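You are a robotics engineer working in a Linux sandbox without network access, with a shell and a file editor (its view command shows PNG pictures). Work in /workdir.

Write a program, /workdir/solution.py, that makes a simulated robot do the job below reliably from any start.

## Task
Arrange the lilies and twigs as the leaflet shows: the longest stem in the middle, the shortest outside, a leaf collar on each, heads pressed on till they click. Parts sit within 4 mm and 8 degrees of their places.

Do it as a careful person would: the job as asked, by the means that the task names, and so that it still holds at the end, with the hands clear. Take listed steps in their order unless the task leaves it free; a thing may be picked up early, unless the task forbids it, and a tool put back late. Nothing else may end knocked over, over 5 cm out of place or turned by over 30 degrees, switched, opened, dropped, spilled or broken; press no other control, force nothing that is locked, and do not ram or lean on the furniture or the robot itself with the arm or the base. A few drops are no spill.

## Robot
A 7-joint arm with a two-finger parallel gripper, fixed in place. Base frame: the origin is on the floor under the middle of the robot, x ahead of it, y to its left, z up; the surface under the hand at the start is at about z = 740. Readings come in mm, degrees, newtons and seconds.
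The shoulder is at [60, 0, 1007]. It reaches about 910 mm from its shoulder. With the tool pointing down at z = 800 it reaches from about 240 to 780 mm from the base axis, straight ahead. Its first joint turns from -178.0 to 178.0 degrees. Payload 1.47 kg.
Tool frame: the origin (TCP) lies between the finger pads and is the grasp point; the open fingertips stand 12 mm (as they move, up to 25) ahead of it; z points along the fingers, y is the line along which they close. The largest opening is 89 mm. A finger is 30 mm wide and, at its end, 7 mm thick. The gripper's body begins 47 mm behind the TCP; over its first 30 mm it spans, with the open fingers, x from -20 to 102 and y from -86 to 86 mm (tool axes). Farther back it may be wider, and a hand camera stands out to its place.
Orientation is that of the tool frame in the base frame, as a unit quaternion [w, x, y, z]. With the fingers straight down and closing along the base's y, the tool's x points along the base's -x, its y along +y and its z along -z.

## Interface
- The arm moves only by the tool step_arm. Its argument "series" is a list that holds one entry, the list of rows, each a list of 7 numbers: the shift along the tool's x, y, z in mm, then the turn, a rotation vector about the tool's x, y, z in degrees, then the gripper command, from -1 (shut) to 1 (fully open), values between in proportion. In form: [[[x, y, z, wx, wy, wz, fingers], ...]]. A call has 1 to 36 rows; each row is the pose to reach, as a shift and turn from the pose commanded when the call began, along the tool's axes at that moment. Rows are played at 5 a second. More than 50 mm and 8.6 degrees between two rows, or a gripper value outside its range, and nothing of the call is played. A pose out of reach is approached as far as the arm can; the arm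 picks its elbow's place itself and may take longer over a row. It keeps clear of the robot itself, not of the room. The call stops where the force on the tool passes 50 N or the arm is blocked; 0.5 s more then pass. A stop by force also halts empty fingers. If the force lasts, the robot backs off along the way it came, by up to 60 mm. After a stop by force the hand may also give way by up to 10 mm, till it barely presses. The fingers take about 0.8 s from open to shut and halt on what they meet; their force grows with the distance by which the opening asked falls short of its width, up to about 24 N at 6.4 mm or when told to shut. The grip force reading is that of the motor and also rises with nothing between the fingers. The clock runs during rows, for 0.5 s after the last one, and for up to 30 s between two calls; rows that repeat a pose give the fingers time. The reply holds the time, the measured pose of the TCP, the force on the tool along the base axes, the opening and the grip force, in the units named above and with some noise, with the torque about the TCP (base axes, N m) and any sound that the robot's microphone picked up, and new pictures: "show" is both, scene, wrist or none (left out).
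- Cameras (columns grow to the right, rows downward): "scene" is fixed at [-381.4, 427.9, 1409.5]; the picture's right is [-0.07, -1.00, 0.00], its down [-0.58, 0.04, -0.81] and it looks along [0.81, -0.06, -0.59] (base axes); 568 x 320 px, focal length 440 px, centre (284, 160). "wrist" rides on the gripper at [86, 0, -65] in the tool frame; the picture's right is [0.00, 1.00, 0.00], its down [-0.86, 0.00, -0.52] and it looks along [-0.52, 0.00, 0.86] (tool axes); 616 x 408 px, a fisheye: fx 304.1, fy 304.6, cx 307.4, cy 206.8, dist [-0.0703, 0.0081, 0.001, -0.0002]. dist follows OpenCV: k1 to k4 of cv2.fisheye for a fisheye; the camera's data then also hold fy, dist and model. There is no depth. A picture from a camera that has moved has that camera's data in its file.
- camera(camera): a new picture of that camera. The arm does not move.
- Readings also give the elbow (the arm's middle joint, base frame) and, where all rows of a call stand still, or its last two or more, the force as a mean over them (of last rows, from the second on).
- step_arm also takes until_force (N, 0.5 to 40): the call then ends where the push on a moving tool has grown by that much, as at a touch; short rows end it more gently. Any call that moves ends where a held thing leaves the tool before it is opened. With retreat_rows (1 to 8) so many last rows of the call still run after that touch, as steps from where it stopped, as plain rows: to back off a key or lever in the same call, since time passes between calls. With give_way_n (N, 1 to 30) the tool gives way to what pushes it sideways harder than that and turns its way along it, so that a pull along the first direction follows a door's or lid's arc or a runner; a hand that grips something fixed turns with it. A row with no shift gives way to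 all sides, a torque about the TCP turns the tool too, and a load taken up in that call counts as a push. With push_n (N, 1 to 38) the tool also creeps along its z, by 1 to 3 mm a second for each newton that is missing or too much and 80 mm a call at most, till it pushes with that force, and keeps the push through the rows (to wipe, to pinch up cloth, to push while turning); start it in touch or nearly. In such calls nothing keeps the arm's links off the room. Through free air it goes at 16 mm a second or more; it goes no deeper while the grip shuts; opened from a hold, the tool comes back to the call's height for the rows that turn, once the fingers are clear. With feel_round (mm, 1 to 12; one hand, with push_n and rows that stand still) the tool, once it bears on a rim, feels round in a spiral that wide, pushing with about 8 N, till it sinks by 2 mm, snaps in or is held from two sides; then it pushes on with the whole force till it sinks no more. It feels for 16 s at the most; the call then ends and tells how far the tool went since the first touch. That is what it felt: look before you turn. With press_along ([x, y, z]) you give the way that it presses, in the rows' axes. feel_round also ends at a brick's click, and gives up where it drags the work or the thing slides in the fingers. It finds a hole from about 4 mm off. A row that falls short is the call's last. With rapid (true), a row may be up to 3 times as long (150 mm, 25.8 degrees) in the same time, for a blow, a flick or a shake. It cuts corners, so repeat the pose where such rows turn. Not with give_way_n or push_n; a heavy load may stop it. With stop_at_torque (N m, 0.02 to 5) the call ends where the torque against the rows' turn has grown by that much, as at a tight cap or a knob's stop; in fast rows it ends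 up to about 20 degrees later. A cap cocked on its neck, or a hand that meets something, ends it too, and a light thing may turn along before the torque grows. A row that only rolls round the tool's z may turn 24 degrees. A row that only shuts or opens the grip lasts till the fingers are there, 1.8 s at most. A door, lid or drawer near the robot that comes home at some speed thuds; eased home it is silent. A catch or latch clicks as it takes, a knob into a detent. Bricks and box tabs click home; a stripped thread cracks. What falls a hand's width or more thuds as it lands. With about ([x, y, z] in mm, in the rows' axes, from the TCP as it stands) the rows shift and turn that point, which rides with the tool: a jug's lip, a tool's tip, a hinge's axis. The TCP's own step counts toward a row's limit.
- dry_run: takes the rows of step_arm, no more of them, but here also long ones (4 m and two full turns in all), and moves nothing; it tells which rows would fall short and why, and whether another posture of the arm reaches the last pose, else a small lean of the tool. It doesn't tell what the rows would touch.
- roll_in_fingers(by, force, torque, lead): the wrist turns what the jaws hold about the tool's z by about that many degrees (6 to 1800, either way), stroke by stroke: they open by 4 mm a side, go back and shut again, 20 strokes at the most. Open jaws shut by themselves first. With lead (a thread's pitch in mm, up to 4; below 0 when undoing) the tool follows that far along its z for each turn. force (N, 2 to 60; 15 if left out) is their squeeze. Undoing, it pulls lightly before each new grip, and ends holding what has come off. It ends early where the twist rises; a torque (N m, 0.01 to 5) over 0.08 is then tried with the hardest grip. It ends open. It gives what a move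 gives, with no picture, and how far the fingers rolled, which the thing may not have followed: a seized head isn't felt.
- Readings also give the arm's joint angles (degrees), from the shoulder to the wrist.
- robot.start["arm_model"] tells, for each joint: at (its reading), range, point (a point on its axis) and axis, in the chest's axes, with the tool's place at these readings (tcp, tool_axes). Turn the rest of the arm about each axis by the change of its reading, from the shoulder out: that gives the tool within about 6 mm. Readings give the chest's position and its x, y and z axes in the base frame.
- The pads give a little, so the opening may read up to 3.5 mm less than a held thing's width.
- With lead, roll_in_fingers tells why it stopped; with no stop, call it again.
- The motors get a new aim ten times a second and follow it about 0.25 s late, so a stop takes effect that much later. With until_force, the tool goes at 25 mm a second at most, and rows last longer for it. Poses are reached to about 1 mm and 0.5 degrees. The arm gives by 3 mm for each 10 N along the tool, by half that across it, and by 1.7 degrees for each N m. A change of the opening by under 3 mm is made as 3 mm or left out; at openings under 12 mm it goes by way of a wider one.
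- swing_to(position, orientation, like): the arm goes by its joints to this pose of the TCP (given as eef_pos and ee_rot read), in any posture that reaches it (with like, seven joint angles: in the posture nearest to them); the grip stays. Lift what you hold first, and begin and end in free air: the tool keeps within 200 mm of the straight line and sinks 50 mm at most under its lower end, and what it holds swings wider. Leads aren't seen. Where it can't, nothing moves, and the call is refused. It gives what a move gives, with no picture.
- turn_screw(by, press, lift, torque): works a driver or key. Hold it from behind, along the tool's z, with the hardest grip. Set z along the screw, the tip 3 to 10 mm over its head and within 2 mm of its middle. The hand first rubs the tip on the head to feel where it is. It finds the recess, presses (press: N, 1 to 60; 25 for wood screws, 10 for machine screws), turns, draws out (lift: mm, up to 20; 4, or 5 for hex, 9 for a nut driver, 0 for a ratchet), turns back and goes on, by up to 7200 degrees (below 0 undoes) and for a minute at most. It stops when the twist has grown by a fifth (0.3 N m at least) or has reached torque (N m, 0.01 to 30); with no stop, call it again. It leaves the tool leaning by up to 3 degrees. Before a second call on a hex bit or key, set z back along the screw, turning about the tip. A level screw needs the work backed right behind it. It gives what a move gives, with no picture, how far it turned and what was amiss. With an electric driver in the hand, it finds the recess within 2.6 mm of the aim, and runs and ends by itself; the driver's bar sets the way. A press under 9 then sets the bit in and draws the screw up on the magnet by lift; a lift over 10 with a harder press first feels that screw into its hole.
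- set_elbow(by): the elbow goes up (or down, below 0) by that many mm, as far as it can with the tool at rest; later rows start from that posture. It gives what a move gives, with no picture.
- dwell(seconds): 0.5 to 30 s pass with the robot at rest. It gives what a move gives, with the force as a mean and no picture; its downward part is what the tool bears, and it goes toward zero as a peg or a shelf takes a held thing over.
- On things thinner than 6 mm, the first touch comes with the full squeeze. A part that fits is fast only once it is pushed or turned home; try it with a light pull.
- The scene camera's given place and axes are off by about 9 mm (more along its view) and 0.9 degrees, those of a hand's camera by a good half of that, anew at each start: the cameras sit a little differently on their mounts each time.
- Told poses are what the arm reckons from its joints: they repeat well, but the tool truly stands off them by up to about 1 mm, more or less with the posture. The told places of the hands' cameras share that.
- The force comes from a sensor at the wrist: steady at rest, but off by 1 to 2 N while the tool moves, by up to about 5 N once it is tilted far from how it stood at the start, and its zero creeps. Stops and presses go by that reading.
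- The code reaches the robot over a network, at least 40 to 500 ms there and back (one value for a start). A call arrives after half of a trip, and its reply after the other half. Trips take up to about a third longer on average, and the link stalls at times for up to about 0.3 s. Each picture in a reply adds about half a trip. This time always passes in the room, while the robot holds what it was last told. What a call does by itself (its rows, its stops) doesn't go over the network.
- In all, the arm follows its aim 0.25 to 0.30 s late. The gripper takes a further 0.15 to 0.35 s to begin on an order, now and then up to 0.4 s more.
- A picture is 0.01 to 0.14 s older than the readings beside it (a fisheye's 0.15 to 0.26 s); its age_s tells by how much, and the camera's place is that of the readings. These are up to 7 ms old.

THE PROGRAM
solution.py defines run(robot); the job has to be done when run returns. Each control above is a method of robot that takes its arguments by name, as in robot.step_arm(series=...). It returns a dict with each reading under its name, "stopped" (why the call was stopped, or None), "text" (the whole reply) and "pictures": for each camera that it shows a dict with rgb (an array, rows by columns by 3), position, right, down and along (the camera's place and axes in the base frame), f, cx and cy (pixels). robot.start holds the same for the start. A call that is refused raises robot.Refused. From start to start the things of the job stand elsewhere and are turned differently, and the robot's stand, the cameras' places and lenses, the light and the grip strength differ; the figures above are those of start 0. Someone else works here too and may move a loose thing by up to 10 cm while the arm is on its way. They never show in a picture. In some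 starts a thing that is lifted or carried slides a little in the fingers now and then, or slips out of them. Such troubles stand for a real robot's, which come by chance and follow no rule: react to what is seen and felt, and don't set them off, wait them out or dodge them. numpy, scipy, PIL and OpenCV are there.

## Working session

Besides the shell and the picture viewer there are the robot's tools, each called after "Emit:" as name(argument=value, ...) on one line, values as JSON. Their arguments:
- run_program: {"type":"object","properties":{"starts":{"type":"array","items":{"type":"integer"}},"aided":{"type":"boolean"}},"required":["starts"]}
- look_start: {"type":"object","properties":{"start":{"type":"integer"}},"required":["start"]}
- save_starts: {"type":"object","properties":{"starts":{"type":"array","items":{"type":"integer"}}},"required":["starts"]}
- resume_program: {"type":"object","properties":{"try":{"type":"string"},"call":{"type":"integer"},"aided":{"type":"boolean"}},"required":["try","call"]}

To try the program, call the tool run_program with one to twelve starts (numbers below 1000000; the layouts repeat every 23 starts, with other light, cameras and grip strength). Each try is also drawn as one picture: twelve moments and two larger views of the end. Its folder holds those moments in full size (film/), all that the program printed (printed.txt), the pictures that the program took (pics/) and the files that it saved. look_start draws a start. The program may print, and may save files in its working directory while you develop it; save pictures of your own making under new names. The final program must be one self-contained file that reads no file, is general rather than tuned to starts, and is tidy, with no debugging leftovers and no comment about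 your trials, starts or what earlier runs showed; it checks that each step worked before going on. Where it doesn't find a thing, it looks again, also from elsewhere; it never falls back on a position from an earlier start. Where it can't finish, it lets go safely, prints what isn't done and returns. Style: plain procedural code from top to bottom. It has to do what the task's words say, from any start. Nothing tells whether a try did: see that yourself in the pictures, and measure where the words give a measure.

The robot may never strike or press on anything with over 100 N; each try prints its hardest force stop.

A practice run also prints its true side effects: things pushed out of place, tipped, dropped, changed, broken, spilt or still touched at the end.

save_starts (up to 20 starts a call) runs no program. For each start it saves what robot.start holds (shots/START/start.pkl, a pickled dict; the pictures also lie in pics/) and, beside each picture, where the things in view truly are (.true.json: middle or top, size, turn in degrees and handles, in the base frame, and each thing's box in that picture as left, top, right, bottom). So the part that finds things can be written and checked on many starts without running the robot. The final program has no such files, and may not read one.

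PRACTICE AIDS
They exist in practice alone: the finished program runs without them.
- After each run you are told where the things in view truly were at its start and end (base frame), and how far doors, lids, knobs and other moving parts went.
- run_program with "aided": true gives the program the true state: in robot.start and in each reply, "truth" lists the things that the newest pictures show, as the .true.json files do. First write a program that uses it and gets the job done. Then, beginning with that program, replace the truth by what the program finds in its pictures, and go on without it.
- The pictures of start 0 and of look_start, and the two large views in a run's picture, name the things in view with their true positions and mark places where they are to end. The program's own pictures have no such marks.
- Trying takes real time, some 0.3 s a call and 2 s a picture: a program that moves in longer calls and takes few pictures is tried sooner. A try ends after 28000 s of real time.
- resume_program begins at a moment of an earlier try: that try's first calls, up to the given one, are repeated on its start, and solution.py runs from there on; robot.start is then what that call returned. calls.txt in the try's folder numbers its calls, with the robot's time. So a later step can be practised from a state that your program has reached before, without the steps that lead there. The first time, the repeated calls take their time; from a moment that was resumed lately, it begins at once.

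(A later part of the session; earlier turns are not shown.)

```bash
cd /workdir && cat src/p6.py
```

```text
# ---------------------------------------------------------------- choosing grasps and places

def hold(pivot, heading, tilt, x, z, width, opening, cost, contacts, roll=0, direct=False):
    """Variants of one way to grip a part, each given by where the hand stands on the part.

    The pivot, a frame in the part, lies at x and z in the tool. Of each group of contacts (given
    across and along the pivot's z), one has to lie between the pads. A direct grasp is fit for
    putting the part in its place; the others serve to lay it down better."""
    heading, tilt, x, roll, cost, direct = np.broadcast_arrays(heading, tilt, x, roll, cost, direct)
    return Record(pivot=pivot, heading=heading, tilt=tilt, x=x, z=z, roll=roll, width=width,
                  opening=opening, cost=cost.astype(float), direct=direct,
                  contacts=[np.insert(np.array(group, float), 1, 0, axis=1) for group in contacts])


def lying_rod_holds(part):
    """Across the rod from above; fit for putting it in place where the hand stays off the stand."""
    length = 2 * SHAPES[part.kind].middle
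    tilt, swerve = combinations([-100, -90, -80, 80, 90, 100], [0, -14, 14, -28, 28])
    heading = bearing(part.pose[2, :3]) + 180 * (tilt > 0) + swerve
    if part.kind == "twig":
        spots = [(49, 6), (30, 6), (8, 6), (100, 10), (150, 10), (200, 8)]
    else:
        spots = [(height, 6) for height in length - np.array([2, 18, 34, 77, 92, 120, 145])
                 if height > 0]
    return [hold(shift(z=height), heading, tilt, 0, 17, width, 12 + width,
                 abs(swerve) + 30 * (tilt < 0) + 0.3 * abs(height - 50) + 20 * (width - 6),
                 [[(0, -10), (0, 0), (0, 10)]], direct=height > 45 and width == 6)
            for height, width in spots]


def rod_holds(part):
    """Along a standing rod, between the buds if it is a twig."""
    if part.pose[2, 2] < 0.7:
        return lying_rod_holds(part)
    tilt, side = combinations([0, 12, 24, 35, 45, 55, -12, -24, -35], [90, -90])
    if part.kind != "twig":
        tilt, side = combinations([0, 15, 30, 45, -15, -30], np.arange(0, 360, 15))
    x = np.sign(tilt) * np.minimum(0, 15 - 32 * sin(abs(tilt)))
    if part.kind != "twig":
        return [hold(shift(z=STEM_LENGTH[part.kind] - 28), side, tilt, x, 24.4, 6, 24,
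                     0.8 * abs(tilt), [[(0, 14)]], direct=True)]
    return [hold(shift(z=182 - 17 * pair), 131.25 - 137.5 * pair + side, tilt, x, 24.4, 6.7, 30,
                 0.8 * abs(tilt) + 10 * pair, [[(0, 14)]], direct=True) for pair in range(3)]


def collar_holds():
    """Across the tube, a leaf's edges, both leaves' tips, the tube's foot, the tube's two ends,
    and a leaf's faces."""
    edges = [(-17, 8), (17, 8), (-21, 11), (21, 11)]
    holds = []
    for rolls, offsets in (([0], [0, -4, 4, -8, 8, -11, 11]), ([-14, 14], [0, -4, 4])):
        heading, tilt, roll, x = combinations([0, 180], np.arange(-60, 61, 15), rolls, offsets)
        holds.append(hold(shift(z=12), heading, tilt, x, 13, 14, 25,
                          0.7 * abs(tilt) + 3 * abs(roll) + 0.8 * abs(x),
                          [[(0, -2), (0, 1)], [(0, -9), (0, -5), *edges]], roll, direct=True))
    heading, tilt, x = combinations([0, 180], np.arange(-60, 61, 15), [-17, 17, -24, 24])
    holds.append(hold(shift(z=12), heading, tilt, x, 13, 14.4, 25, 70 + 0.7 * abs(tilt), [edges[2:]]))
    heading, tilt, x = combinations([90, -90], np.arange(-180, 180, 15), [0, -6, 6, -10, 10])
    holds.append(hold(shift(z=28.3), heading, tilt, x, 3, 83.5, FULL_GAP, 50 + 0.5 * abs(x), [[(0, 0)]]))
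    heading, tilt, x = combinations([90, -90], [-120, -105, -90, -75, 75, 90, 105, 120], [-11, 11])
    holds.append(hold(shift(z=4), heading, tilt, x, 17, 14, 21, 90, [[(0, -2)]]))
    heading, tilt, x = combinations([0, 180], np.arange(-30, 31, 15), [0, -3, 3])
    holds += [hold(shift(z=8.7) @ turn(x=side), heading, tilt, x, 17, 17.5, 28, 70, [[(0, 3)]])
              for side in (90, -90)]
    heading, tilt, x = combinations([0, 180], np.arange(-45, 46, 15), [-14, -11, -8, 8, 11, 14])
    return holds + [hold(turn(z=leaf) @ shift(32, 0, 28) @ turn(x=side), heading, tilt, x, 18, 4.5, 16,
                         80 + 0.3 * abs(tilt), [[(-3, 3), (3, 3)]])
                    for leaf in (0, 180) for side in (90, -90)]


def head_holds():
    """Across two opposite petal tips, two pairs of them or any two, by the cup, and by the tube."""
    heading, tilt = combinations(np.arange(0, 360, 60), [-25, -35, -45, -55, -65, -75, -90, -105,
                                                         -120, -12, 0, 20, 40, 60, 75, 90, 105, 120])
    top, cost, direct = shift(z=HEAD_HEIGHT), 0.5 * abs(tilt + 45), (tilt > -80) & (tilt < -20)
    tips = hold(top, heading + 30, tilt, 0, 12, 56, 68, cost, [[(0, 0)]], direct=direct)
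    pairs = hold(top, heading, tilt, 0, 6, 49.6, 62, cost + 10, [[(-12, 0)], [(12, 0)]], direct=direct)
    heading, tilt, swerve = combinations(np.arange(0, 360, 60), np.arange(-135, 150, 15), [0, -15, 15])
    rim = hold(top, heading + swerve, tilt, 0, 6, 49.6, 62, 40 + abs(swerve), [[(-13.7, 0), (13.7, 0)]])
    heading, tilt, x = combinations(np.arange(0, 360, 15), np.arange(-135, 150, 15), [0, -6, 6])
    cup = hold(shift(z=30), heading, tilt, x, 12, 33, 48, 45, [[(0, 7)]])
    heading, tilt, x = combinations(np.arange(0, 360, 15), np.arange(-165, 181, 30), [-9, 9])
    return [tips, pairs, rim, cup, hold(shift(z=9), heading, tilt, x, 17, 13.6, 25, 90, [[(0, 2)]])]


def pad_cover(points, gap):
    """How far inside the pads' outline the best of these points (m, n, 3) of the tool lies."""
    depth = fingertip(gap) - points[..., 2]
    return np.minimum(15 - abs(points[..., 0]), np.minimum(depth, 37 - depth)).max(1)


def crowding(distance):
    """The cost of coming this near to something; infinite where it would be touched."""
    return np.where(distance > 0.3, 60 / (1 + np.maximum(distance, 0)), np.inf)


def sweep_distance(poses, gap, balls):
    """For each series of poses (m, k, 4, 4), the hand's least distance from the spheres;
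    below zero where it would meet a solid."""
    flat = poses.reshape(-1, 4, 4)
    distance = np.where(hand_distance(flat, gap) > 0.3, ball_distance(flat, gap, balls), -1)
    return distance.reshape(len(poses), -1).min(1)


def free_grasps(part, way, direct):
    """The variants of a hold that grip the part well where it lies and touch nothing else."""
    own, others, pivot = SHAPES[part.kind].balls, obstacles(part), way.pivot
    square = pivot @ hand_axes(way.heading, way.tilt) @ shift(-way.x, 0, -way.z)
    tools = part.pose @ pivot @ turn(x=way.roll) @ inv(pivot) @ square
    tips = apply(tools, np.vstack([vectors(*combinations(
        [-15, 0, 15], [-gap / 2 - 6.5, -gap / 2, gap / 2, gap / 2 + 6.5], [fingertip(gap)]))
        for gap in (way.width, way.opening)]))
    lift = np.maximum(0, 0.9 + (support_height(tips, 2) - tips[..., 2]).max(1))
    upward = tools[:, 2, :3] * [1, 0, 1]
    tools = tools @ pose_of(upward * (lift / (norm(upward, axis=1) ** 2 + 1e-6))[:, None])
    gripped = inv(pivot @ turn(x=-way.roll) @ inv(pivot) @ inv(part.pose) @ tools)
    pivots = pivot @ turn(z=way.heading)
    cover = np.min([pad_cover(apply(gripped @ pivots, group), way.width) for group in way.contacts], 0)
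    live = np.nonzero((cover > (1.2 if part.kind in RODS else 2.5)) & (tools[:, 2, 2] < -0.3)
                      & (way.direct | (not direct)) & (reach_left(tools) > 0))[0]
    live = live[ball_distance(inv(gripped[live]), max(way.width + 1, 6), own) > -1.5]
    if not len(live):
        return []
    way_in = tools[live, None] @ shift(z=-np.array([0, 8, 18, 30, 45, 70]))
    way_up = shift(z=np.array([0, 15, 35, 60])) @ tools[live, None]
    cost = way.cost[live] + 60 / cover[live] + crowding(np.minimum.reduce([
        sweep_distance(way_in, way.opening, np.vstack([others, moved_balls(part.pose, own, -1)])),
        sweep_distance(way_up, way.width, others),
        sweep_distance(tools[live, None], (way.width + way.opening) / 2, others)]))
    return [Record(tool=tools[k], cost=total, width=way.width, opening=way.opening, pivot=pivots[k],
                   in_hand=gripped[k],
                   style=(pivot[2, 3], way.width, way.tilt[k], way.x[k], round(lift[k] / 4)))
            for k, total in zip(live, cost) if np.isfinite(total)]


def feasible_grasps(part, direct, previous=None):
    """The grasps by which the arm can take the part as it lies.

    Kinds of grasp that were tried on it cost more, and so does a change from the previous plan."""
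    grasps = []
    for way in (rod_holds(part) if part.kind in RODS else head_holds() if part.kind in HEADS
                else collar_holds()):
        found = free_grasps(part, way, direct) if way.direct.any() or not direct else []
        for grasp in found:
            grasp.cost += 40 * part.tried.count(grasp.style)
            if previous:
                grasp.cost += min(30, sum(apart(previous.tool, grasp.tool)))
        grasps += sorted(found, key=lambda grasp: grasp.cost)[:70]
    if not grasps:
        return []
    tools = np.array([grasp.tool for grasp in grasps])
    stops = np.stack([tools @ shift(z=-70), tools, shift(z=55) @ tools], 1)
    for grasp, joints, effort in zip(grasps, *best_postures(stops)):
        grasp.joints, grasp.cost = joints, grasp.cost + effort
    return [grasp for grasp in grasps if np.isfinite(grasp.cost)]


def stem_in(socket):
    return next((part for part in S.parts if part.step is not None and part.kind in RODS
                 and STEPS[part.step][1] == socket), None)


def nominal_pose(step):
    """Where the part of this step belongs, on its stem as that stands or in its socket."""
    kind, socket, direction = STEPS[step]
    stand = S.fixtures["stand"]
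    if kind in RODS:
        return stand @ SOCKETS[socket]
    stem = stem_in(socket)
    top = place_of(stem) @ shift(z=STEM_LENGTH[stem.kind])
    along = (inv(top) @ stand @ turn(z=direction))[:3, 0]
    return top @ turn(z=bearing(along)) @ shift(z=-COLLAR_DROP if kind == "collar" else -HEAD_DEPTH)


def places_for(step):
    """The poses at which the part of this step may be let go.

    way is the direction from which it comes in, and entry how far along that it first engages.
    A collar that cannot go on in its direction goes on in another, to be turned afterwards."""
    kind = STEPS[step][0]
    if kind in RODS:
        spin, short = combinations(np.arange(0, 360, 15), [0, 13])
        entry, cost = SOCKET_DEPTH - short, 3.0 * short
    elif kind == "collar":
        spin, short = combinations(np.arange(0, 360, 22.5), [0, 10, 22, 36])
        twist = abs((spin + 90) % 180 - 90)
        entry, cost = COLLAR_DROP - short, 2.0 * short + 110 * (twist > 0) + 0.7 * twist
    else:
        spin, short = combinations(np.arange(0, 360, 15), [0])
        entry, cost = HEAD_DEPTH - short, 70.0 * (spin % 60 > 0)
    poses = nominal_pose(step) @ shift(z=short) @ turn(z=spin)
    return Record(poses=poses, way=poses[0, :3, 2], entry=entry, cost=cost, direct=True)


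def rack_places():
    """The poses of a rod in the holes of the rack that are known to be free, with entry and cost."""
    holes = S.fixtures["rack"] @ S.holes
    feet = np.array([place_of(part)[:3, 3] for part in S.parts])
    holes = holes[norm(holes[:, None, :3, 3] - feet, axis=-1).min(1) > 15]
    hole, spin, short = combinations(np.arange(len(holes)), np.arange(0, 360, 30), [0, 14])
    return holes[hole] @ shift(z=short) @ turn(z=spin), RACK_DEPTH - short, 2.0 * short


def rods_in_place():
    """All the rods as they will stand."""
    return [Record(kind=kind, pose=SOCKETS[socket], step=step)
            for step, (kind, socket, _) in enumerate(STEPS) if kind in RODS]


def free_spots(part):
    """The three roomiest spots within easy reach and their costs; tall things need more room."""
    grid = level_grid((400, 0), 700, 20, 0).reshape(-1, 3)
    grid[:, 2], reach = support_height(grid), norm(grid[:, :2], axis=1)
    grid = grid[(reach > 330) & (reach < 700) & (depth_in(S.outline, grid) > 70)
                & ~over_fixture("leaflet", grid, 90) & ~over_fixture("stand", grid)]
    balls = np.vstack([obstacles(part)] + [
        moved_balls(place_of(rod), SHAPES[rod.kind].balls[::4]) for rod in rods_in_place()])
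    need = SHAPES[part.kind].middle + 45 + 0.6 * np.maximum(balls[:, 2] - grid[:, 2:], 0)
    room = (norm(balls[:, :2] - grid[:, None, :2], axis=-1) / need).min(1)
    cost = (130 * (1.2 - np.minimum(room, 1.2)) + 0.03 * norm(grid - middle_of(part), axis=1)
            + 0.25 * np.maximum(0, abs(norm(grid[:, :2], axis=1) - 530) - 70))
    spots = []
    while len(spots) < 3 and len(grid):
        spots.append((grid[cost.argmin()], cost.min()))
        grid, cost = [values[norm(grid - spots[-1][0], axis=1) > 120] for values in (grid, cost)]
    return spots


def easy_rests(part):
    """Ways of resting in which a part is easy to take, or else lies as it did, and their costs.

    They are given on a spot at the origin, with x pointing away from the robot."""
    if part.kind in RODS:
        yaw, spin = combinations([0, 90, 180, 270], np.arange(0, 360, 15))
        return (shift(z=8) @ turn(z=yaw) @ turn(y=90) @ turn(z=spin)
                @ shift(z=-SHAPES[part.kind].middle)), np.full(len(yaw), 150)
    if part.kind == "collar":
        yaw, lean, spin = combinations([0, -45, 45, 90], [0, -10, 10, -88, 88], [0, 180])
        rests = turn(z=yaw) @ shift(z=3 + 7.2 * abs(sin(lean))) @ turn(x=lean) @ turn(z=spin)
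    else:
        yaw, lean, spin = combinations([0, -50, 50, -100, 100], [0], np.arange(30, 390, 60))
        rests = turn(z=180 + yaw) @ shift(-30, 0, 15) @ turn(y=73.5) @ turn(z=spin)
    as_it_lay = turn(z=-bearing(middle_of(part))) @ pose_of(np.zeros(3), part.pose[:3, :3])
    balls = moved_balls(as_it_lay, SHAPES[part.kind].balls)
    as_it_lay = shift(z=4 + (balls[:, 3] - balls[:, 2]).max()) @ as_it_lay
    return (np.vstack([rests, turn(z=[0, -60, 60]) @ as_it_lay]),
            np.r_[0.2 * abs(yaw) + 2.5 * abs(lean), 300, 300, 300])


def spare_places(part):
    """The poses at which a part may be laid down for later."""
    rests, effort = easy_rests(part)
    choices = [(pose_of(spot) @ turn(z=bearing(spot)) @ rests, 0 * effort, cost + effort)
               for spot, cost in free_spots(part)]
    if part.kind in RODS:
        choices.append(rack_places())
    poses, entry, cost = map(np.concatenate, zip(*choices))
    return Record(poses=poses, way=UP, entry=entry, cost=cost, direct=False)


def plan_put(part, grasp, in_hand, places):
    """The best of the places for a part that is held like this, or None."""
    tools, balls = places.poses @ inv(in_hand), obstacles(part)
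    load, steps = Record(kind=part.kind, in_hand=in_hand), np.array([8, 18, 30, 45, 60])
    spare = reach_left(pose_of(np.outer(places.entry + 45, places.way)) @ tools)
    heights = (np.outer(places.entry, [0, 0.25, 0.5, 0.75, 1, 1, 1])
               + np.outer(np.clip(25 + spare, 20, 45), [0, 0, 0, 0, 0, 0.45, 1]))
    way_in = pose_of(heights[..., None] * places.way) @ tools[:, None]
    distance, angle = apart(tool_pose(), tools)
    costs = places.cost + 0.1 * angle * (distance < 150)
    live = np.nonzero((tools[:, 2, 2] < 0.25) & (reach_left(way_in[:, -1]) > 0))[0]
    if len(live):
        live = live[hand_distance(tools[live], grasp.opening) > 0.3]
    live, best = live[np.argsort(costs[live])], None
    for batch in np.split(live, np.arange(12, len(live), 12))[:8]:
        if not len(batch) or best and best.cost < costs[batch[0]] + 12:
            break
        ways_out = (tools[batch, None] @ shift(z=-steps),
                    pose_of(np.outer(steps, places.way)) @ tools[batch, None])
        back, up = [np.minimum(sweep_distance(way, grasp.opening, balls),
                               np.maximum(0.5, reach_left(way[:, -1]))) for way in ways_out]
        cost = costs[batch] + crowding(np.minimum.reduce([
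            sweep_distance(way_in[batch], grasp.width, balls),
            sweep_distance(tools[batch, None], grasp.opening, balls),
            load_distance(way_in[batch, -1], load, balls) + 2, np.maximum(back, up)]))
        free = np.nonzero(np.isfinite(cost))[0]
        if not len(free):
            continue
        joints, effort = best_postures(way_in[batch[free]][:, [-1, 0]])
        total = cost[free] + effort
        k = free[total.argmin()]
        if total.min() < (best.cost if best else np.inf):
            best = Record(pose=places.poses[batch[k]], way=places.way, entry=places.entry[batch[k]],
                          hover=way_in[batch[k], -1], joints=joints[total.argmin()],
                          cost=total.min(), along_tool=back[k] >= min(up[k], 4))
    return best


def plan_grasp(part, places, previous=None):
    """The grasp that is best for both taking the part and putting it at one of the places."""
    grasps = feasible_grasps(part, places.direct, previous)
    puts, best, least = {}, None, np.inf
    for grasp in sorted(grasps, key=lambda g: g.cost):
        if grasp.cost + min([np.inf] + list(puts.values())) * 0.5 > least and best or len(puts) > 25:
            break
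        if grasp.style not in puts:
            plan = plan_put(part, grasp, grasp.in_hand, places)
            puts[grasp.style] = plan.cost if plan else np.inf
        if grasp.cost + puts[grasp.style] < least:
            best, least = grasp, grasp.cost + puts[grasp.style]
    log('plan', part.kind, middle_of(part), 'n', len(grasps), best and (np.array(best.style), '%.0f+%.0f' % (best.cost, least - best.cost), best.joints))  #D
    return best


def plan_nudge(collar, angle):
    """How the shut fingers can turn a collar on its stem by this angle, by pushing a leaf along.

    Gives the tool's poses along the push, which keeps its axes, and a posture; or None."""
    pose, own, sense = place_of(collar), SHAPES["collar"].balls, np.sign(angle)
    on_leaf = norm(own[:, :2], axis=1) > 15
    before, after = (moved_balls(pose @ turn(z=spin), own[on_leaf]) for spin in (0, angle))
    others = np.vstack([obstacles(collar), moved_balls(pose, own[~on_leaf], 1.5)])
    leaf, radius, heading, tilt, roll = combinations([0, 180], [30, 38, 44], np.arange(0, 360, 30),
                                                     [5, 20, 35, 50], np.arange(0, 360, 45))
    axes = hand_axes(heading, tilt) @ turn(z=roll) @ shift(z=-fingertip(0))

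    def tools(k, angles, error=0):
        tips = pose @ turn(z=leaf[k, None] + angles) @ shift(radius[k, None] + error, 0, 17 + error)
        return pose_of(tips[..., :3, 3]) @ axes[k, None]

    def lag(k, spin, leaves, room, error=0):
        """By how many degrees the fingertips are behind a leaf when they are this near to it."""
        lags = np.arange(80, 0, -2.0)
        poses = tools(k, spin - sense * lags, error)
        distance = ball_distance(poses.reshape(-1, 4, 4), 0, leaves).reshape(len(k), -1) - room
        first = np.maximum((distance < 0).argmax(1), 1)
        a, b = np.take_along_axis(distance, first[:, None] + [-1, 0], 1).T
        return np.where((a >= 0) & (b < 0), lags[first] + 2 * b / (b - a - 1e-9), np.nan)

    every = np.arange(len(leaf))
    rough = tools(every, np.array([0, angle]) - sense * 25)
    live = every[(reach_left(rough[:, 0] @ shift(z=-50)) > 0) & (reach_left(rough[:, 1]) > 0)]
    if len(live):
        room = sweep_distance(rough[live], 0, others)
        live = live[np.argsort(crowding(room) + 0.3 * tilt[live])[:min(120, (room > 0.3).sum())]]
    if not len(live):
        return None
    first, last = -sense * lag(live, 0, before, 5), angle - sense * lag(live, angle, after, 0)
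    doubt = abs(angle - sense * lag(live, angle, after, 0, 3) - last)
    live, first, last, doubt = [a[np.isfinite(first + doubt)] for a in (live, first, last, doubt)]
    if not len(live):
        return None
    push = tools(live, np.linspace(first, last, 6, axis=1))
    off = tools(live, last[:, None] - sense * 8)
    back = shift(z=-np.array([0, 8, 18, 30, 50]))
    onward = unit(push[:, -1, :3, 3] - push[:, -2, :3, 3])
    cost = (6 * doubt + 60 * abs((push[:, 0, :3, 2] * onward).sum(1)) + 0.3 * abs(tilt[live])
            + 0.5 * abs(angle - last) + crowding(np.minimum.reduce([
                sweep_distance(push, 0, others),
                sweep_distance(push[:, :1] @ back, 0, np.vstack([others, before])),
                sweep_distance(off @ back, 0, np.vstack([others, after]))])))
    chosen = np.argsort(cost)[:min(24, np.isfinite(cost).sum())]
    if not len(chosen):
        return None
    stops = np.stack([push[chosen, 0] @ back[-1], push[chosen, 0], push[chosen, -1]], 1)
    joints, effort = best_postures(stops)
    best = np.argmin(effort + cost[chosen])
    k = chosen[best]
    log('nudge plan %.1f' % angle, len(chosen), leaf[live[k]], radius[live[k]], heading[live[k]], tilt[live[k]], roll[live[k]], 'lag %.1f doubt %.1f cost %.0f+%.0f' % (angle - last[k], doubt[k], cost[k], effort[best]))  #D
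    return Record(angle=angle, push=push[k], off=off[k, 0], hover=stops[best, 0],
                  joints=joints[best]) if np.isfinite(effort[best]) else None
```

```bash
cd /workdir && cat src/p4.py; W=200 ./lg 27 39 18 18 | head -80
```

```text
# ---------------------------------------------------------------- finding things

GOOD_MATCH = {"collar": 0.52, **dict.fromkeys(HEADS, 0.42), **dict.fromkeys(RODS, 0.38)}
FAIR_MATCH, POOR_MATCH = 0.32, 0.19


def level_grid(centre, radius, pitch, height):
    steps = np.arange(-radius, radius + 1, pitch)
    return vectors(centre[0] + steps[None], centre[1] + steps[:, None], height)


def in_rectangle(points, rectangle, margin=0):
    x0, y0, x1, y1 = np.add(rectangle, [-margin, -margin, margin, margin])
    x, y = points[..., 0], points[..., 1]
    return (x > x0) & (x < x1) & (y > y0) & (y < y1)


def over_fixture(name, points, margin=0):
    return in_rectangle(apply(inv(S.fixtures[name]), points), FOOTPRINTS[name], margin)


def depth_in(polygon, points, walls_only=False):
    """How far inside a convex polygon the points lie, seen from above.

    Only edges that the robot stands well inside of can have a wall along them."""
    inward = unit((np.roll(polygon, -1, 0) - polygon)[:, ::-1] * [-1, 1])
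    base = -(inward * polygon).sum(1)
    chosen = base > (300 if walls_only else -np.inf)
    return (points[..., :2] @ inward[chosen].T + base[chosen]).min(-1, initial=1000)


def hull_of(points):
    hull = cv2.convexHull(np.ascontiguousarray(points[:, :2], np.float32))
    return cv2.approxPolyDP(hull, 8, True)[:, 0].astype(float)


def find_table(views):
    """The outline of the table top."""
    grid = level_grid((400, 0), 1200, 10, S.table)
    top = (seen_colour(views, grid, TABLE) > 0.7) & (norm(grid[..., :2], axis=-1) > 170)
    top = cv2.morphologyEx(top.astype(np.uint8), cv2.MORPH_OPEN, np.ones((3, 3)))
    count, labels = cv2.connectedComponents(cv2.dilate(top, np.ones((11, 11))))
    if count < 2:
        raise Trouble("the table was not seen")
    return hull_of(grid[(labels == np.bincount(labels[top > 0]).argmax()) & (top > 0)])


def support_height(points, margin=0):
    """The height of what lies under these points."""
    height = np.full(points.shape[:-1], float(S.table))
    for name in set(S.fixtures) - {"leaflet"}:
        height[over_fixture(name, points, margin)] = S.table + HEIGHTS[name]
    return height


def find_fixture(name, views, centre, radius):
    """The pose of the board, the rack, the stand or the leaflet, or None."""
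    colour, rise, box = {"board": (WOOD, 12, FOOTPRINTS[name]), "rack": (WOOD, 30, FOOTPRINTS[name]),
                         "stand": (THING, 30, FOOTPRINTS[name]),
                         "leaflet": (THING, 0, (-210, 0, 210, 70))}[name]
    grid = level_grid(centre, radius + 240, 6, S.table + rise)
    shown = seen_colour(views, grid, colour, unseen=0.4) - 0.4
    shown[depth_in(S.outline, grid) < 10] = -0.2
    for other in set(S.fixtures) - {name}:
        shown[over_fixture(other, grid, 8)] = -0.2
    cells, best = level_grid((0, 0), 240, 6, 0), (-np.inf, None)
    for yaw in range(0, 360 if name == "leaflet" else 180, 5):
        local = apply(turn(z=-yaw), cells)
        inside = in_rectangle(local, box)
        band = in_rectangle(local, box, 24) & ~inside
        if name == "leaflet":
            band &= local[..., 1] < box[3]
        score = cv2.filter2D(shown, -1, inside / inside.sum() - band / band.sum())[40:-40, 40:-40]
        if score.max() > best[0]:
            x, y, _ = grid[40:-40, 40:-40].reshape(-1, 3)[score.argmax()]
            best = score.max(), shift(x, y, S.table) @ turn(z=yaw)
    views = best_views(views, best[1][:3, 3], 6)
    if not views:
        return None
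    poses = [fit(SHAPES[name], best[1] @ turn(z=flip), views, (5, 5, 0, 0, 0, 2))
             for flip in ((0, 180) if name in ("stand", "board") else (0,))]
    scores = np.array([match(SHAPES[name], pose, views)[0] for pose in poses])
    if scores.max() < 0.4:
        return None
    if name == "board":
        pegs = PEGS[:, None] + vectors(*combinations([-2, 0, 2], [-2, 0, 2], [-2]))
        scores = [np.median(seen_colour(views, apply(pose, pegs), BARK).max(1)) for pose in poses]
    return poses[np.argmax(scores)]


def place_of(part):
    """The pose of a part; one that is in place rides with the stand."""
    return part.pose if part.step is None else S.fixtures["stand"] @ part.pose


def carry(parts, change):
    for part in parts:
        part.pose = change @ part.pose


def middle_of(part):
    return point_of(place_of(part), z=SHAPES[part.kind].middle)


def hull_points(kind, pose):
    balls = SHAPES[kind].balls
    return apply(pose, (balls[:, None, :3] + balls[:, None, 3:] * np.vstack(
        [np.eye(3), -np.eye(3)])).reshape(-1, 3))


def without(views, parts):
    """The views with these parts marked as unknown."""
    return [blank_out(view, [hull_points(part.kind, place_of(part)) for part in parts])
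            for view in views]


def pieces_of(kind, pose):
    """Convex point sets that together cover a part closely, each with its colour."""
    if kind in RODS:
        return [(hull_points(kind, pose), BARK if kind == "twig" else GREEN)]
    return [(apply(pose, patch), GREEN if colour == PLANT else colour)
            for patch, colour in SHAPES[kind].patches]


def unconfused(views, part):
    """The views with what of other parts hides this one, or has its colour, marked as unknown."""
    colours, middle = {colour for _, colour in pieces_of(part.kind, np.eye(4))}, middle_of(part)
    pieces = [piece for other in all_but(part) for piece in pieces_of(other.kind, place_of(other))]

    def confusing(eye):
        return [points for points, colour in pieces if apply(inv(eye), points)[:, 2].min() > 0 and (
            colour in colours or norm(points - eye[:3, 3], axis=1).min() < norm(middle - eye[:3, 3]))]

    return [blank_out(view, confusing(eye_of(view))) for view in views]


def all_but(part):
    return [other for other in S.parts if other is not part]


def can_rest(kind, pose):
    """Whether a part could lie like this: on something, and not sunk into it."""
    balls = moved_balls(pose, SHAPES[kind].balls)
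    height = (balls[:, 2] - balls[:, 3] - support_height(balls[:, :3])).min()
    standing = shape_at(kind, pose) is not SHAPES[kind]
    return standing or -8 < height < (100 if over_fixture("stand", balls[:, :3], 30).any() else 20)


def settled(kind, pose):
    """A lying rod as it would rest on what is under it."""
    shape = SHAPES[kind]
    balls = moved_balls(pose, shape.balls)
    along = shape.balls[:, 2] - shape.middle
    axis = point_of(pose, z=shape.middle)[2] + along * pose[2, 2]
    needed = support_height(balls[:, :3]) + balls[:, 3] + axis - balls[:, 2]
    slopes = np.linspace(-0.4, 0.4, 161)
    heights = (needed - np.outer(slopes, along)).max(1)
    x, y, _ = middle = point_of(pose, z=shape.middle)
    tip = np.degrees(np.arcsin(slopes[heights.argmin()]) - np.arcsin(pose[2, 2]))
    return (shift(x, y, heights.min()) @ turn(*(tip * unit(np.cross(pose[:3, 2], UP))))
            @ pose_of(-middle) @ pose)


def refit_lying(kind, pose, views):
    """Narrows down a lying rod's pose by letting it rest, if the views agree with that."""
    shape, rest = SHAPES[kind], settled(kind, pose)
    if apart(pose @ shift(z=shape.middle), rest @ shift(z=shape.middle))[0] > 4:
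        return pose
    upward = bearing(rest[2, :3])
    rest = fit(shape, rest, views, (0, 1.5, 1.5, 1.5, 0, 0), 8,
               pivot=shift(z=shape.middle) @ turn(z=upward))
    return rest if match(shape, rest, views)[0] > match(shape, pose, views)[0] - 0.06 else pose


def refit(kind, pose, views, spread=3.0, lean=6.0):
    """The pose of a part that is roughly known, and how well it matches there."""
    shape, slide, trust = shape_at(kind, pose), 1, 0.0005
    if shape is not SHAPES[kind] and over_fixture("rack", pose[None, :3, 3])[0]:
        x, y, _ = point_of(pose, z=shape.middle + 15)
        pose = shift(x, y, S.table + HEIGHTS["rack"] - RACK_DEPTH) @ turn(z=bearing(pose[:3, 0]))
        slide, lean = 0, 0.6
    elif kind in RODS:
        lean /= 3
    if spread > 1.5:
        spin = 0 if kind in RODS else 12
        pose = fit(shape, pose, views, (spread, spread, spread * slide, lean, lean, spin), 7, band=3)
        spread, lean = 1.5, lean / 2 if slide else lean
    if kind == "twig":
        pose = max(pose @ turn(z=np.arange(0, 360, 15)), key=lambda p: match(shape, p, views)[0])
    spin = 0 if kind in STEM_LENGTH else 8
    pose = fit(shape, pose, views, (spread, spread, spread * slide, lean, lean, spin), 12,
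               trust=trust if slide else 0.003)
    if kind in RODS and abs(pose[2, 2]) < 0.4:
        pose = refit_lying(kind, pose, views)
    return pose, match(shape, pose, views)[0]


def resting_axes(kind, upright):
    """The ways in which a part may be turned where it rests."""
    if kind in RODS and upright:
        return np.eye(4)[None]
    if kind in RODS:
        yaw, tilt = combinations(np.arange(0, 360, 5), [78, 90, 102])
        return turn(z=yaw) @ turn(y=tilt)
    if kind == "collar" and upright:
        return turn(z=np.arange(0, 180, 15))
    if kind == "collar":
        yaw, roll, tilt = combinations(np.arange(0, 360, 20), [-18, 0, 18], [85, 160])
        return turn(z=yaw) @ turn(y=roll) @ turn(x=tilt)
    yaw, tilt = combinations(np.arange(0, 360, 15), [60, 76])
    axes = np.vstack([turn(z=yaw) @ turn(y=tilt), turn(x=[0, 180])])
    return np.vstack([axes, axes @ turn(z=30)])


def identify(kind, upright, colour, spot, views):
    """The best pose for a part of this kind that shows this colour at this spot, and its match."""
    shape, steps = shape_at(kind, resting_axes(kind, upright)[0]), np.arange(-2, 3)
    if kind in RODS:
        along = [RACK_DEPTH + 35] if upright else np.arange(0, 2 * shape.middle, 5)
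        offsets = shift(*combinations([-2, 0, 2], [-2, 0, 2], along))
    elif colour == GREEN:
        offsets = shift(*combinations(2.5 * steps, 2.5 * steps, 8 + 2.5 * steps))
    else:
        offsets = shift(*combinations(4 * steps, 4 * steps, 44 + 4 * steps))
    trials = []
    for rest in pose_of(spot) @ resting_axes(kind, upright):
        poses = rest @ inv(offsets)
        about = poses[len(poses) // 2]
        score = sum(np.nansum(contrast(shape, view, poses, poses, about, 2.5) - 0.25, 1)
                    for view in views[:4])
        trials.append((score.max(), poses[score.argmax()]))
    trials.sort(key=lambda trial: -trial[0])
    return max((refit(kind, pose, views) for _, pose in trials[:2]), key=lambda result: result[1])


def stem_kind(spot, views):
    """Which of the stems stands at this spot over the rack, by the height at which green ends."""
    def step_at_top(kind):
        top = S.table + HEIGHTS["rack"] - RACK_DEPTH + STEM_LENGTH[kind]
        points = vectors(spot[0], spot[1], top + np.array([[-15, -10, -5, 7, 11, 15]]))
        return sum(np.nan_to_num(sample(view, apply(inv(eye_of(view)), points), [GREEN] * 6)
                                 @ [1, 1, 1, -1, -1, -1])[0] for view in views)
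    return max(STEM_LENGTH, key=step_at_top)


def loose_parts(kind):
    return [part for part in S.parts if part.step is None and part.kind == kind]


def lose(part):
    S.parts.remove(part)
    S.last_seen.append((part.kind, middle_of(part)))


def missing(kind):
    known = S.parts + [S.load] * bool(S.load)
    return sum(step[0] == kind for step in STEPS) - sum(part.kind == kind for part in known)


# What is searched for, the plainest first: kinds, upright, colour, heights, and the blob's size.
SEARCHES = [(("twig",), True, BARK, (12, 25, 35, 52, 68), 1.5),
            (tuple(STEM_LENGTH), True, GREEN, (12, 25, 35, 45, 58), 1.5),
            (("yellow",), False, YELLOW, (18, 30, 46), 10), (("white",), False, WHITE, (18, 30, 46), 10),
            (("collar",), True, GREEN, (8,), 3), (("white",), False, GREEN, (8,), 3),
            (("collar",), False, GREEN, (8,), 3),
            (("twig",), False, BARK, (5,), 1.5),
            *[((kind,), False, GREEN, (4,), 1.5) for kind in STEM_LENGTH]]


def blobs(views, grid, wanted, colour, rises, size):
    """How much a blob of this colour and size stands out over each cell, and at what height."""
    shown = np.zeros(grid.shape[:2] + (len(rises),), np.float32)
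    cells = cv2.dilate(wanted.astype(np.uint8), np.ones((25, 25))) > 0
    shown[cells] = seen_colour(views, grid[cells][:, None] + np.outer(rises, UP), colour)
    if colour in (WHITE, YELLOW):
        shown = cv2.morphologyEx(shown, cv2.MORPH_CLOSE, np.ones((7, 7)))
    shown = cv2.GaussianBlur(shown, (0, 0), size / 3) - cv2.GaussianBlur(shown, (0, 0), 8 + size / 3)
    shown = shown.reshape(grid.shape[:2] + (-1,)) * wanted[..., None]
    if colour in (WHITE, YELLOW):
        return shown.max(-1), np.array(rises)[shown.argmax(-1)]
    return shown.mean(-1), np.full(wanted.shape, rises[len(rises) // 2])


def find_parts(views, centre, radius):
    """Searches the views round this place for all parts whose whereabouts are not known."""
    grid = level_grid(centre, radius + 40, 3, 0)
    grid[..., 2] = support_height(grid)
    wanted = (depth_in(S.outline, grid) > -10) & (norm((grid - centre)[..., :2], axis=-1) < radius)
    wanted &= ~over_fixture("leaflet", grid) & (norm(grid[..., :2], axis=-1) < 980)
    views, doubtful = without(views, S.parts), []
    for kinds, upright, colour, rises, size in SEARCHES:
        cells = wanted & over_fixture("rack", grid) if upright and kinds[0] in RODS else wanted
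        if not any(map(missing, kinds)) or not cells.any():
            continue
        shown, height = blobs(views, grid, cells, colour, rises, size)
        failures = 0
        while any(map(missing, kinds)) and shown.max() > 0.25 and failures < 6:
            cell = np.unravel_index(shown.argmax(), shown.shape)
            spot = grid[cell] + height[cell] * UP
            shown[norm(grid - grid[cell], axis=-1) < 10 + 2 * size] = 0
            near = best_views(views, spot, 5)
            if not near or seen_colour(views, spot + size * np.eye(3)[None], colour).max() < 0.3:
                continue
            kind = stem_kind(spot, best_views(views, spot, 8)) if len(kinds) > 1 else kinds[0]
            pose, score = identify(kind, upright, colour, spot, near)
            log('  found', kind, upright, spot, '%.2f' % score, pose[:3, 2])  #D
            score *= can_rest(kind, pose) and match(shape_at(kind, pose), pose, near)[1] > 0.25
            part = Record(kind=kind, pose=pose, step=None, failures=0, tried=[], score=score)
            if score > GOOD_MATCH[kind] and missing(kind):
                S.parts.append(part)
                views = without(views, [part])
            else:
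                doubtful.append(part)
                failures += 1
    for part in sorted(doubtful, key=lambda part: -part.score):
        score, seen = match(shape_at(part.kind, part.pose), part.pose, best_views(views, middle_of(part), 5))
        if missing(part.kind) and min(score, part.score) > FAIR_MATCH and seen > 0.3:
            S.parts.append(part)
            views = without(views, [part])
=== step 18 [('white', 2, 0)] call 552 t 1388 real 1125
plan white [584.7 -114.3 751.1] n 0 None
plan white [584.7 -114.3 751.1] n 35 (([61.5, 49.6, -90. , 0. , 1. ]), '57+33', ([-9.3, 21.1, -0.6, 112.8, -15.7, 48. , -59.7]))
 fit part white #557 p195 d [-3.1 0.3 1.6 -1.8 9.3 -32.2] score 0.50 ERR [0.2 -0.9 -4.3] tilt 88/78 yaw 154/31.0
 found white False [575.7 -132.3 758. ] 0.52 [-0.5 -0.9 0.2]
plan white [583.9 -115.6 749.6] n 33 (([61.5, 56. , -90. , 0. , 0. ]), '55+30', ([-14.5, 20.2, -0.2, 114.4, -3.1, 44.9, -72.4]))
 fit part white #560 p196 d [-0.4 -0.2 -0.2 -0.1 0.2 0.7] score 0.51 ERR [0.3 -0.7 -4.1] tilt 88/78 yaw 153/31.0
 found white False [574.9 -133.6 758. ] 0.51 [-0.5 -0.9 0. ]
 found white False [538.9 -97.6 770. ] 0.22 [0.5 -0.9 0.1]
 found white False [604.9 -160.6 770. ] 0.22 [-0.9 0.5 0.1]
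 found white False [568.9 -103.6 786. ] 0.49 [-0.5 -0.8 0.4]
plan white [584. -115.4 749.9] n 39 (([61.5, 56. , -90. , 0. , 0. ]), '42+30', ([-14.5, 19.6, -0.2, 115.5, -3. , 43.7, -72.4]))
gap 50.0 56 [0.1 0. -0.5 -0. 0.3 0.1]
untwist [-1. 30.3 131.1 85.5 -24.8 112.5 29.5] [99.1 -14. 0. 87. 0. 106. 4.8]
 fit load white #570 p198 d [8.1 -0.4 -0.2 1.4 5.4 31.6] score 0.56 0.72 ERR [1.7 -0.6 0.9] tilt 68/59 yaw -82/99.0
TROUBLE the white head cannot be put down as it is held 
=== step 18 [('white', 2, 0)] call 570 t 1448 real 1163
TROUBLE the white head cannot be put down as it is held 
=== step 18 [('white', 2, 0)] call 571 t 1451 real 1164
TROUBLE the white head cannot be put down as it is held 
=== step 18 [('white', 2, 0)] call 572 t 1453 real 1165
TROUBLE the white head cannot be put down as it is held 
=== step 18 [('white', 2, 0)] call 573 t 1456 real 1166
TROUBLE the white head cannot be put down as it is held 
=== step 18 [('white', 2, 0)] call 574 t 1457 real 1167
TROUBLE the white head cannot be put down as it is held 
=== step 18 [('white', 2, 0)] call 575 t 1458 real 1167
TROUBLE the white head cannot be put down as it is held 
=== step 18 [('white', 2, 0)] call 576 t 1459 real 1168
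TROUBLE the white head cannot be put down as it is held 
=== step 18 [('white', 2, 0)] call 577 t 1460 real 1168
TROUBLE the white head cannot be put down as it is held 
=== step 18 [('white', 2, 0)] call 578 t 1461 real 1169
TROUBLE the white head cannot be put down as it is held 
=== step 18 [('white', 2, 0)] call 579 t 1462 real 1169
TROUBLE the white head cannot be put down as it is held 
=== step 18 [('white', 2, 0)] call 580 t 1463 real 1170
TROUBLE the white head cannot be put down as it is held 
=== step 18 [('white', 2, 0)] call 581 t 1464 real 1170
TROUBLE the white head cannot be put down as it is held 
=== step 18 [('white', 2, 0)] call 582 t 1465 real 1171
TROUBLE the white head cannot be put down as it is held 
```

```bash
cd /workdir && W=200 ./lg 27 40 3 3 | head -120; ls runs/027_start40 runs/027_start40/pics | head -100; cat dev/st.py
```

```text
=== step 3 [('twig', 8, 0)] call 99 t 285 real 317
plan twig [172.2 795.7 850.8] n 8 (([165. , 6.7, 35. , -3.4, 0. ]), '53+8', ([90.2, 36.3, -5.4, 75.6, -20. , 38. , 42.4]))
 fit part twig #103 p43 d [0.6 -0.7 -0. -0.2 -0.2 -15.6] score 0.65 ERR [-0.6 -0.7 0.5] tilt 1/1 yaw -42/-44.0
plan twig [172.4 795.3 850.7] n 8 (([165. , 6.7, 35. , -3.4, 0. ]), '84+9', ([93.4, 44.3, -5.6, 60.2, -25.9, 53.4, 60.4]))
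 fit part twig #106 p44 d [1.4 -0. 0. -0. -0.4 -2.4] score 0.54 ERR [-0. -1.2 0.5] tilt 1/1 yaw -44/-44.0
plan twig [172.9 794.8 850.8] n 8 (([165. , 6.7, 45. , -7.6, 0. ]), '77+10', ([95.6, 40.8, -4.8, 70. , -43.6, 48. , 77.7]))
gap 6.7 6.7 [-0.1 0.7 -0.3 -0.3 0.2 -0.2]
 fit load twig #113 p46 d [-3.2 -0.9 4.6 0.4 1.9 10. ] score 0.27 0.50 ERR [-6.2 0.6 4.3] tilt 8/11 yaw -99/-109.0
 fit stand stand #113 p46 d [0.8 -0.5 0. 0. 0. -0. ] score 0.22 0.22 1.53 
 fit load twig #116 p48 d [-1.4 -0.6 0.1 0.3 -0.1 9.8] score 0.71 0.60 ERR [-8.3 -0.1 3.3] tilt 10/12 yaw -84/-104.0
 fit stand stand #116 p48 d [0.2 0. 0. 0. 0. -0. ] score 0.23 0.23 3.02 
engage [-0.4 0. ] False height 1.1 of 27.5 [-0.3, -0.8, 0.8]
 fit stand stand #122 p50 d [0.1 -0.3 0. 0. 0. 0.1] score 0.23 0.23 1.84 
 fit placed8 twig #122 p50 d [0.8 -0.9 0. -1.6 -2. -0. ] score 0.16 0.89 ERR [-56.9 47.3 0.7] tilt 8/10 yaw -94/-11.0
 fit placed8 twig #130 p54 d [-0.4 -0.2 0. 0.2 0.1 -0. ] score 0.15 0.98 ERR [-59.7 44.7 0.2] tilt 10/10 yaw -94/-11.0
TROUBLE a twig is not in its place 
=== step 3 [('twig', 8, 0)] call 130 t 360 real 373
 found twig True [155.1 633.6 811. ] 0.12 [-0. -0. 1.]
 found twig True [125.1 669.6 811. ] 0.23 [0. -0. 1.]
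 found twig True [143.1 645.6 811. ] 0.19 [0. 0. 1.]
 found twig True [137.1 663.6 811. ] 0.23 [-0. 0. 1.]
 found twig True [167.1 612.6 811. ] 0.17 [0.1 0.1 1. ]
 found twig True [131.1 651.6 811. ] 0.21 [0. 0. 1.]
 found twig False [161.1 612.6 781. ] 0.56 [-0.6 0.8 0.1]
plan twig [177.1 592.6 779.2] n 0 None
plan twig [177.1 592.6 779.2] n 28 (([150., 10., 80., 0., 0.]), '137+22', ([83.7, 41. , -0.2, 73.4, -3.3, 68.7, -44.8]))
 fit part twig #138 p58 d [3. 1.2 0.9 0.9 -1.9 -20.2] score 0.41 ERR [9.6 -11.3 -0.9] tilt 83/82 yaw -163/-100.0
 found twig True [150.1 631.6 811. ] 0.23 [0. 0. 1.]
 found twig True [192.1 637.6 811. ] 0.19 [0. 0. 1.]
 found twig False [174.1 583.6 745. ] 0.42 [0.6 -0.8 0.1]
 found twig False [165.1 604.6 745. ] 0.46 [0.6 -0.8 0. ]
 found twig False [162.1 607.6 781. ] 0.49 [-0.6 0.7 -0.3]
 found twig False [150.1 631.6 781. ] 0.41 [0.6 -0.8 -0.2]
plan twig [176.7 593.3 779.9] n 26 (([150., 10., 80., 0., 0.]), '135+30', ([83.2, 40.3, -0.2, 74.8, -2.4, 67.2, -44. ]))
 fit part twig #141 p59 d [0.9 -1.1 -0.5 -0.3 -0.1 11.4] score 0.44 ERR [10.2 -11.4 -1.7] tilt 83/82 yaw -154/-100.0
 found twig True [161.7 614.3 811. ] 0.50 [-0. -0. 1.]
plan twig [177.2 593.3 779. ] n 32 (([150., 10., 80., 0., 0.]), '131+22', ([83.1, 40. , -0.2, 75.3, -2.3, 66.9, -44.4]))
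gap 7.7 10 [0.1 -0.7 -1.2 0.1 0.1 -0.3]
 fit load twig #150 p61 d [-1.1 0.4 -0.6 0.1 -1.1 0.5] score 0.66 0.65 ERR [0.3 0.2 -16.3] tilt 2/2 yaw 64/-174.0
engage [-0.4 0. ] False height 15.3 of 30.0 [-0.4, -0.3, 2.0]
 call 155 stopped in row 11: the arm was blocked (arm near the robot's body); the commanded pose is now the measured one []
=== step 3 [('twig', 8, 0)] call 155 t 432 real 426
plan twig [172.1 796. 866. ] n 4 (([182. , 6.7, 35. , -3.4, 0. ]), '43+7', ([72.9, 35.3, 5.2, 72.4, 21.5, 42.2, -40.4]))
gone twig [172.1 796. 866. ]
 found twig True [207.1 795. 811. ] 0.37 [0. -0.1 1. ]
 found twig True [195.1 789. 811. ] 0.39 [0. -0.1 1. ]
TROUBLE the twig has been moved 
=== step 3 [('twig', 8, 0)] call 159 t 443 real 431
plan twig [201.6 789.5 850.7] n 10 (([165. , 6.7, 35. , -3.4, 0. ]), '54+9', ([89.5, 35.8, -6.3, 76.7, -24.2, 38.2, 53. ]))
gone twig [201.6 789.5 850.7]
 found twig True [206.6 794.5 811. ] 0.26 [0. -0. 1.]
 found twig True [233.6 734.5 811. ] 0.31 [-0. 0. 1.]
 found twig True [170.6 794.5 811. ] 0.30 [-0. -0.1 1. ]
 found twig True [119.6 743.5 811. ] 0.13 [0. 0. 1.]
 found twig True [191.6 791.5 811. ] 0.26 [0. -0. 1.]
 found twig False [332.6 830.5 745. ] 0.50 [-0.9 -0.3 0.3]
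 found twig False [287.6 818.5 745. ] 0.52 [0.9 0.3 -0.2]
 found twig False [179.6 677.5 781. ] 0.92 [0.6 0.7 0.2]
 found twig False [116.6 740.5 781. ] 0.72 [0.4 -0.9 -0.2]
 found twig False [257.6 653.5 787. ] 0.37 [-0.8 -0.6 0.1]
 found twig False [233.6 734.5 781. ] 0.46 [-0.6 -0.7 0.2]
TROUBLE the twig has been moved 
=== step 3 [('twig', 8, 0)] call 163 t 454 real 452
 found twig True [209.6 791.5 811. ] 0.29 [-0. -0. 1.]
 found twig True [194.6 791.5 811. ] 0.24 [0. -0. 1.]
 found twig True [116.6 743.5 811. ] 0.29 [0. 0.1 1. ]
 found twig True [236.6 731.5 811. ] 0.28 [0.1 -0. 1. ]
 found twig False [116.6 740.5 781. ] 0.48 [0.5 -0.8 0.2]
 found twig False [335.6 830.5 745. ] 0.48 [-0.9 -0.3 0.2]
plan twig [290.8 818.5 763.5] n 0 None
plan twig [290.8 818.5 763.5] n 0 None
TROUBLE no twig can be taken as it lies 
=== step 3 [('twig', 8, 0)] call 167 t 474 real 466
 found twig True [199.8 793.5 811. ] 0.20 [0. -0. 1.]
 found twig True [244.8 733.5 811. ] 0.21 [0. -0. 1.]
 found twig True [181.8 688.5 811. ] 0.37 [0. 0. 1.]
 found twig False [277.8 628.5 787. ] 0.85 [-0.3 1. -0. ]
 found twig False [118.8 739.5 781. ] 0.52 [0.9 -0.5 -0. ]
 found twig False [235.8 733.5 781. ] 0.93 [-0.5 -0.9 -0.2]
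 found twig False [178.8 676.5 781. ] 0.74 [-0.5 0.8 0.2]
 found twig False [328.8 829.5 745. ] 0.48 [-0.9 -0.3 0.2]
plan twig [290.7 818.2 763.3] n 0 None
plan twig [290.7 818.2 763.3] n 0 None
TROUBLE no twig can be taken as it lies 
=== step 3 [('twig', 8, 0)] call 171 t 489 real 480
 found twig True [196.7 793.2 811. ] 0.15 [0.1 0. 1. ]
 found twig True [181.7 688.2 811. ] 0.37 [-0. -0. 1.]
 found twig True [244.7 736.2 811. ] 0.13 [0. -0. 1.]
 found twig False [277.7 628.2 787. ] 0.86 [0.3 -0.9 0.1]
 found twig False [118.7 739.2 781. ] 0.60 [0.8 -0.6 0.1]
 found twig False [178.7 679.2 781. ] 0.73 [-0.1 -1. 0. ]
 found twig False [325.7 829.2 745. ] 0.48 [0.9 0.3 -0.2]
plan twig [291.1 818.5 761.9] n 0 None
plan twig [291.1 818.5 761.9] n 0 None
TROUBLE no twig can be taken as it lies 
=== step 3 [('twig', 8, 0)] call 175 t 507 real 496
 found twig True [206.1 796.5 811. ] 0.28 [0.1 0. 1. ]
 found twig True [182.1 688.5 811. ] 0.37 [0. 0. 1.]
 found twig True [245.1 736.5 811. ] 0.15 [-0. -0. 1.]
 found twig False [278.1 628.5 787. ] 0.88 [0.2 -1. -0.2]
 found twig False [236.1 733.5 781. ] 0.93 [0.2 1. 0.2]
 found twig False [116.1 739.5 781. ] 0.49 [0.8 -0.6 -0.2]
 found twig False [179.1 676.5 781. ] 0.74 [-0.5 0.8 0.2]
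 found twig False [329.1 829.5 745. ] 0.47 [0.9 0.3 -0.2]
plan twig [290.7 818.4 762. ] n 0 None
plan twig [290.7 818.4 762. ] n 0 None
TROUBLE no twig can be taken as it lies 
=== step 3 [('twig', 8, 0)] call 179 t 521 real 511
 found twig True [205.7 796.4 811. ] 0.21 [0. -0. 1.]
 found twig True [181.7 688.4 811. ] 0.36 [0. 0. 1.]
 found twig True [244.7 736.4 811. ] 0.34 [0. -0.1 1. ]
 found twig False [277.7 628.4 787. ] 0.89 [0.2 -1. -0.2]
 found twig False [118.7 739.4 781. ] 0.62 [0.8 -0.5 0.2]
 found twig False [235.7 733.4 781. ] 0.93 [0.2 1. 0.2]
 found twig False [328.7 829.4 745. ] 0.48 [0.9 0.3 -0.2]
plan twig [290.8 818.4 761.9] n 0 None
plan twig [290.8 818.4 761.9] n 0 None
TROUBLE no twig can be taken as it lies 
=== step 3 [('twig', 8, 0)] call 183 t 537 real 525
 found twig True [199.8 793.4 811. ] 0.28 [0.1 0. 1. ]
runs/027_start40:
calls.txt
film
film.png
fits.pkl
log.txt
pics
printed.txt
replies.txt
solution.py
states.pkl
world.pkl

runs/027_start40/pics:
000_scene.json
000_scene.png
000_wrist.json
000_wrist.png
001_wrist.json
001_wrist.png
002_wrist.json
002_wrist.png
003_wrist.json
003_wrist.png
012_wrist.json
012_wrist.png
015_wrist.json
015_wrist.png
017_wrist.json
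017_wrist.png
020_wrist.json
020_wrist.png
023_wrist.json
023_wrist.png
026_wrist.json
026_wrist.png
028_wrist.json
028_wrist.png
031_wrist.json
031_wrist.png
035_wrist.json
035_wrist.png
038_wrist.json
038_wrist.png
041_wrist.json
041_wrist.png
045_wrist.json
045_wrist.png
046_wrist.json
046_wrist.png
050_wrist.json
050_wrist.png
059_wrist.json
059_wrist.png
060_wrist.json
060_wrist.png
063_wrist.json
063_wrist.png
064_wrist.json
064_wrist.png
070_wrist.json
070_wrist.png
071_wrist.json
071_wrist.png
074_wrist.json
074_wrist.png
075_wrist.json
075_wrist.png
079_wrist.json
079_wrist.png
087_wrist.json
087_wrist.png
088_wrist.json
088_wrist.png
091_wrist.json
091_wrist.png
092_wrist.json
092_wrist.png
098_wrist.json
098_wrist.png
099_wrist.json
099_wrist.png
102_wrist.json
102_wrist.png
103_wrist.json
103_wrist.png
106_wrist.json
106_wrist.png
113_wrist.json
113_wrist.png
114_wrist.json
114_wrist.png
117_wrist.json
117_wrist.png
118_wrist.json
118_wrist.png
124_wrist.json
124_wrist.png
125_wrist.json
125_wrist.png
# load a state of a run into S:  state(run,start,call)
exec(open('/workdir/dev/off.py').read())
def states(d):
    out=[]
    with open(d+'/states.pkl','rb') as f:
        while True:
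            try: out.append(pickle.load(f))
            except EOFError: return out
def rich(x):
    if isinstance(x,tuple) and len(x)==2 and isinstance(x[0],str) and x[0]=='Record': return Record(**{k:rich(v) for k,v in x[1].items()})
    if isinstance(x,list): return [rich(v) for v in x]
    return x
def state(run,start,call):
    d=rdir(run,start); st=[s for s in states(d) if s['calls']==call][0]
    for k,v in st.items(): setattr(S,k,rich(v))
    return d
import re
def at_call(d,call):
    """sets the reading to that of a call that has a fit"""
    F=[f for f in rfits(d) if f['call']>=call][0]
    l=[l for l in open(d+'/replies.txt') if l.startswith('%d '%F['call'])][0]; q=np.array(re.findall(r'\[([^\]]*)\]',l)[2].split(),float)
    x,y,z,w=Rotation.from_matrix(F['tool'][:3,:3]).as_quat(); S.reading={'ee_rot':[w,x,y,z],'eef_pos':F['tool'][:3,3],'joint angles':q,'stopped':None,'t':0}
    return F
```

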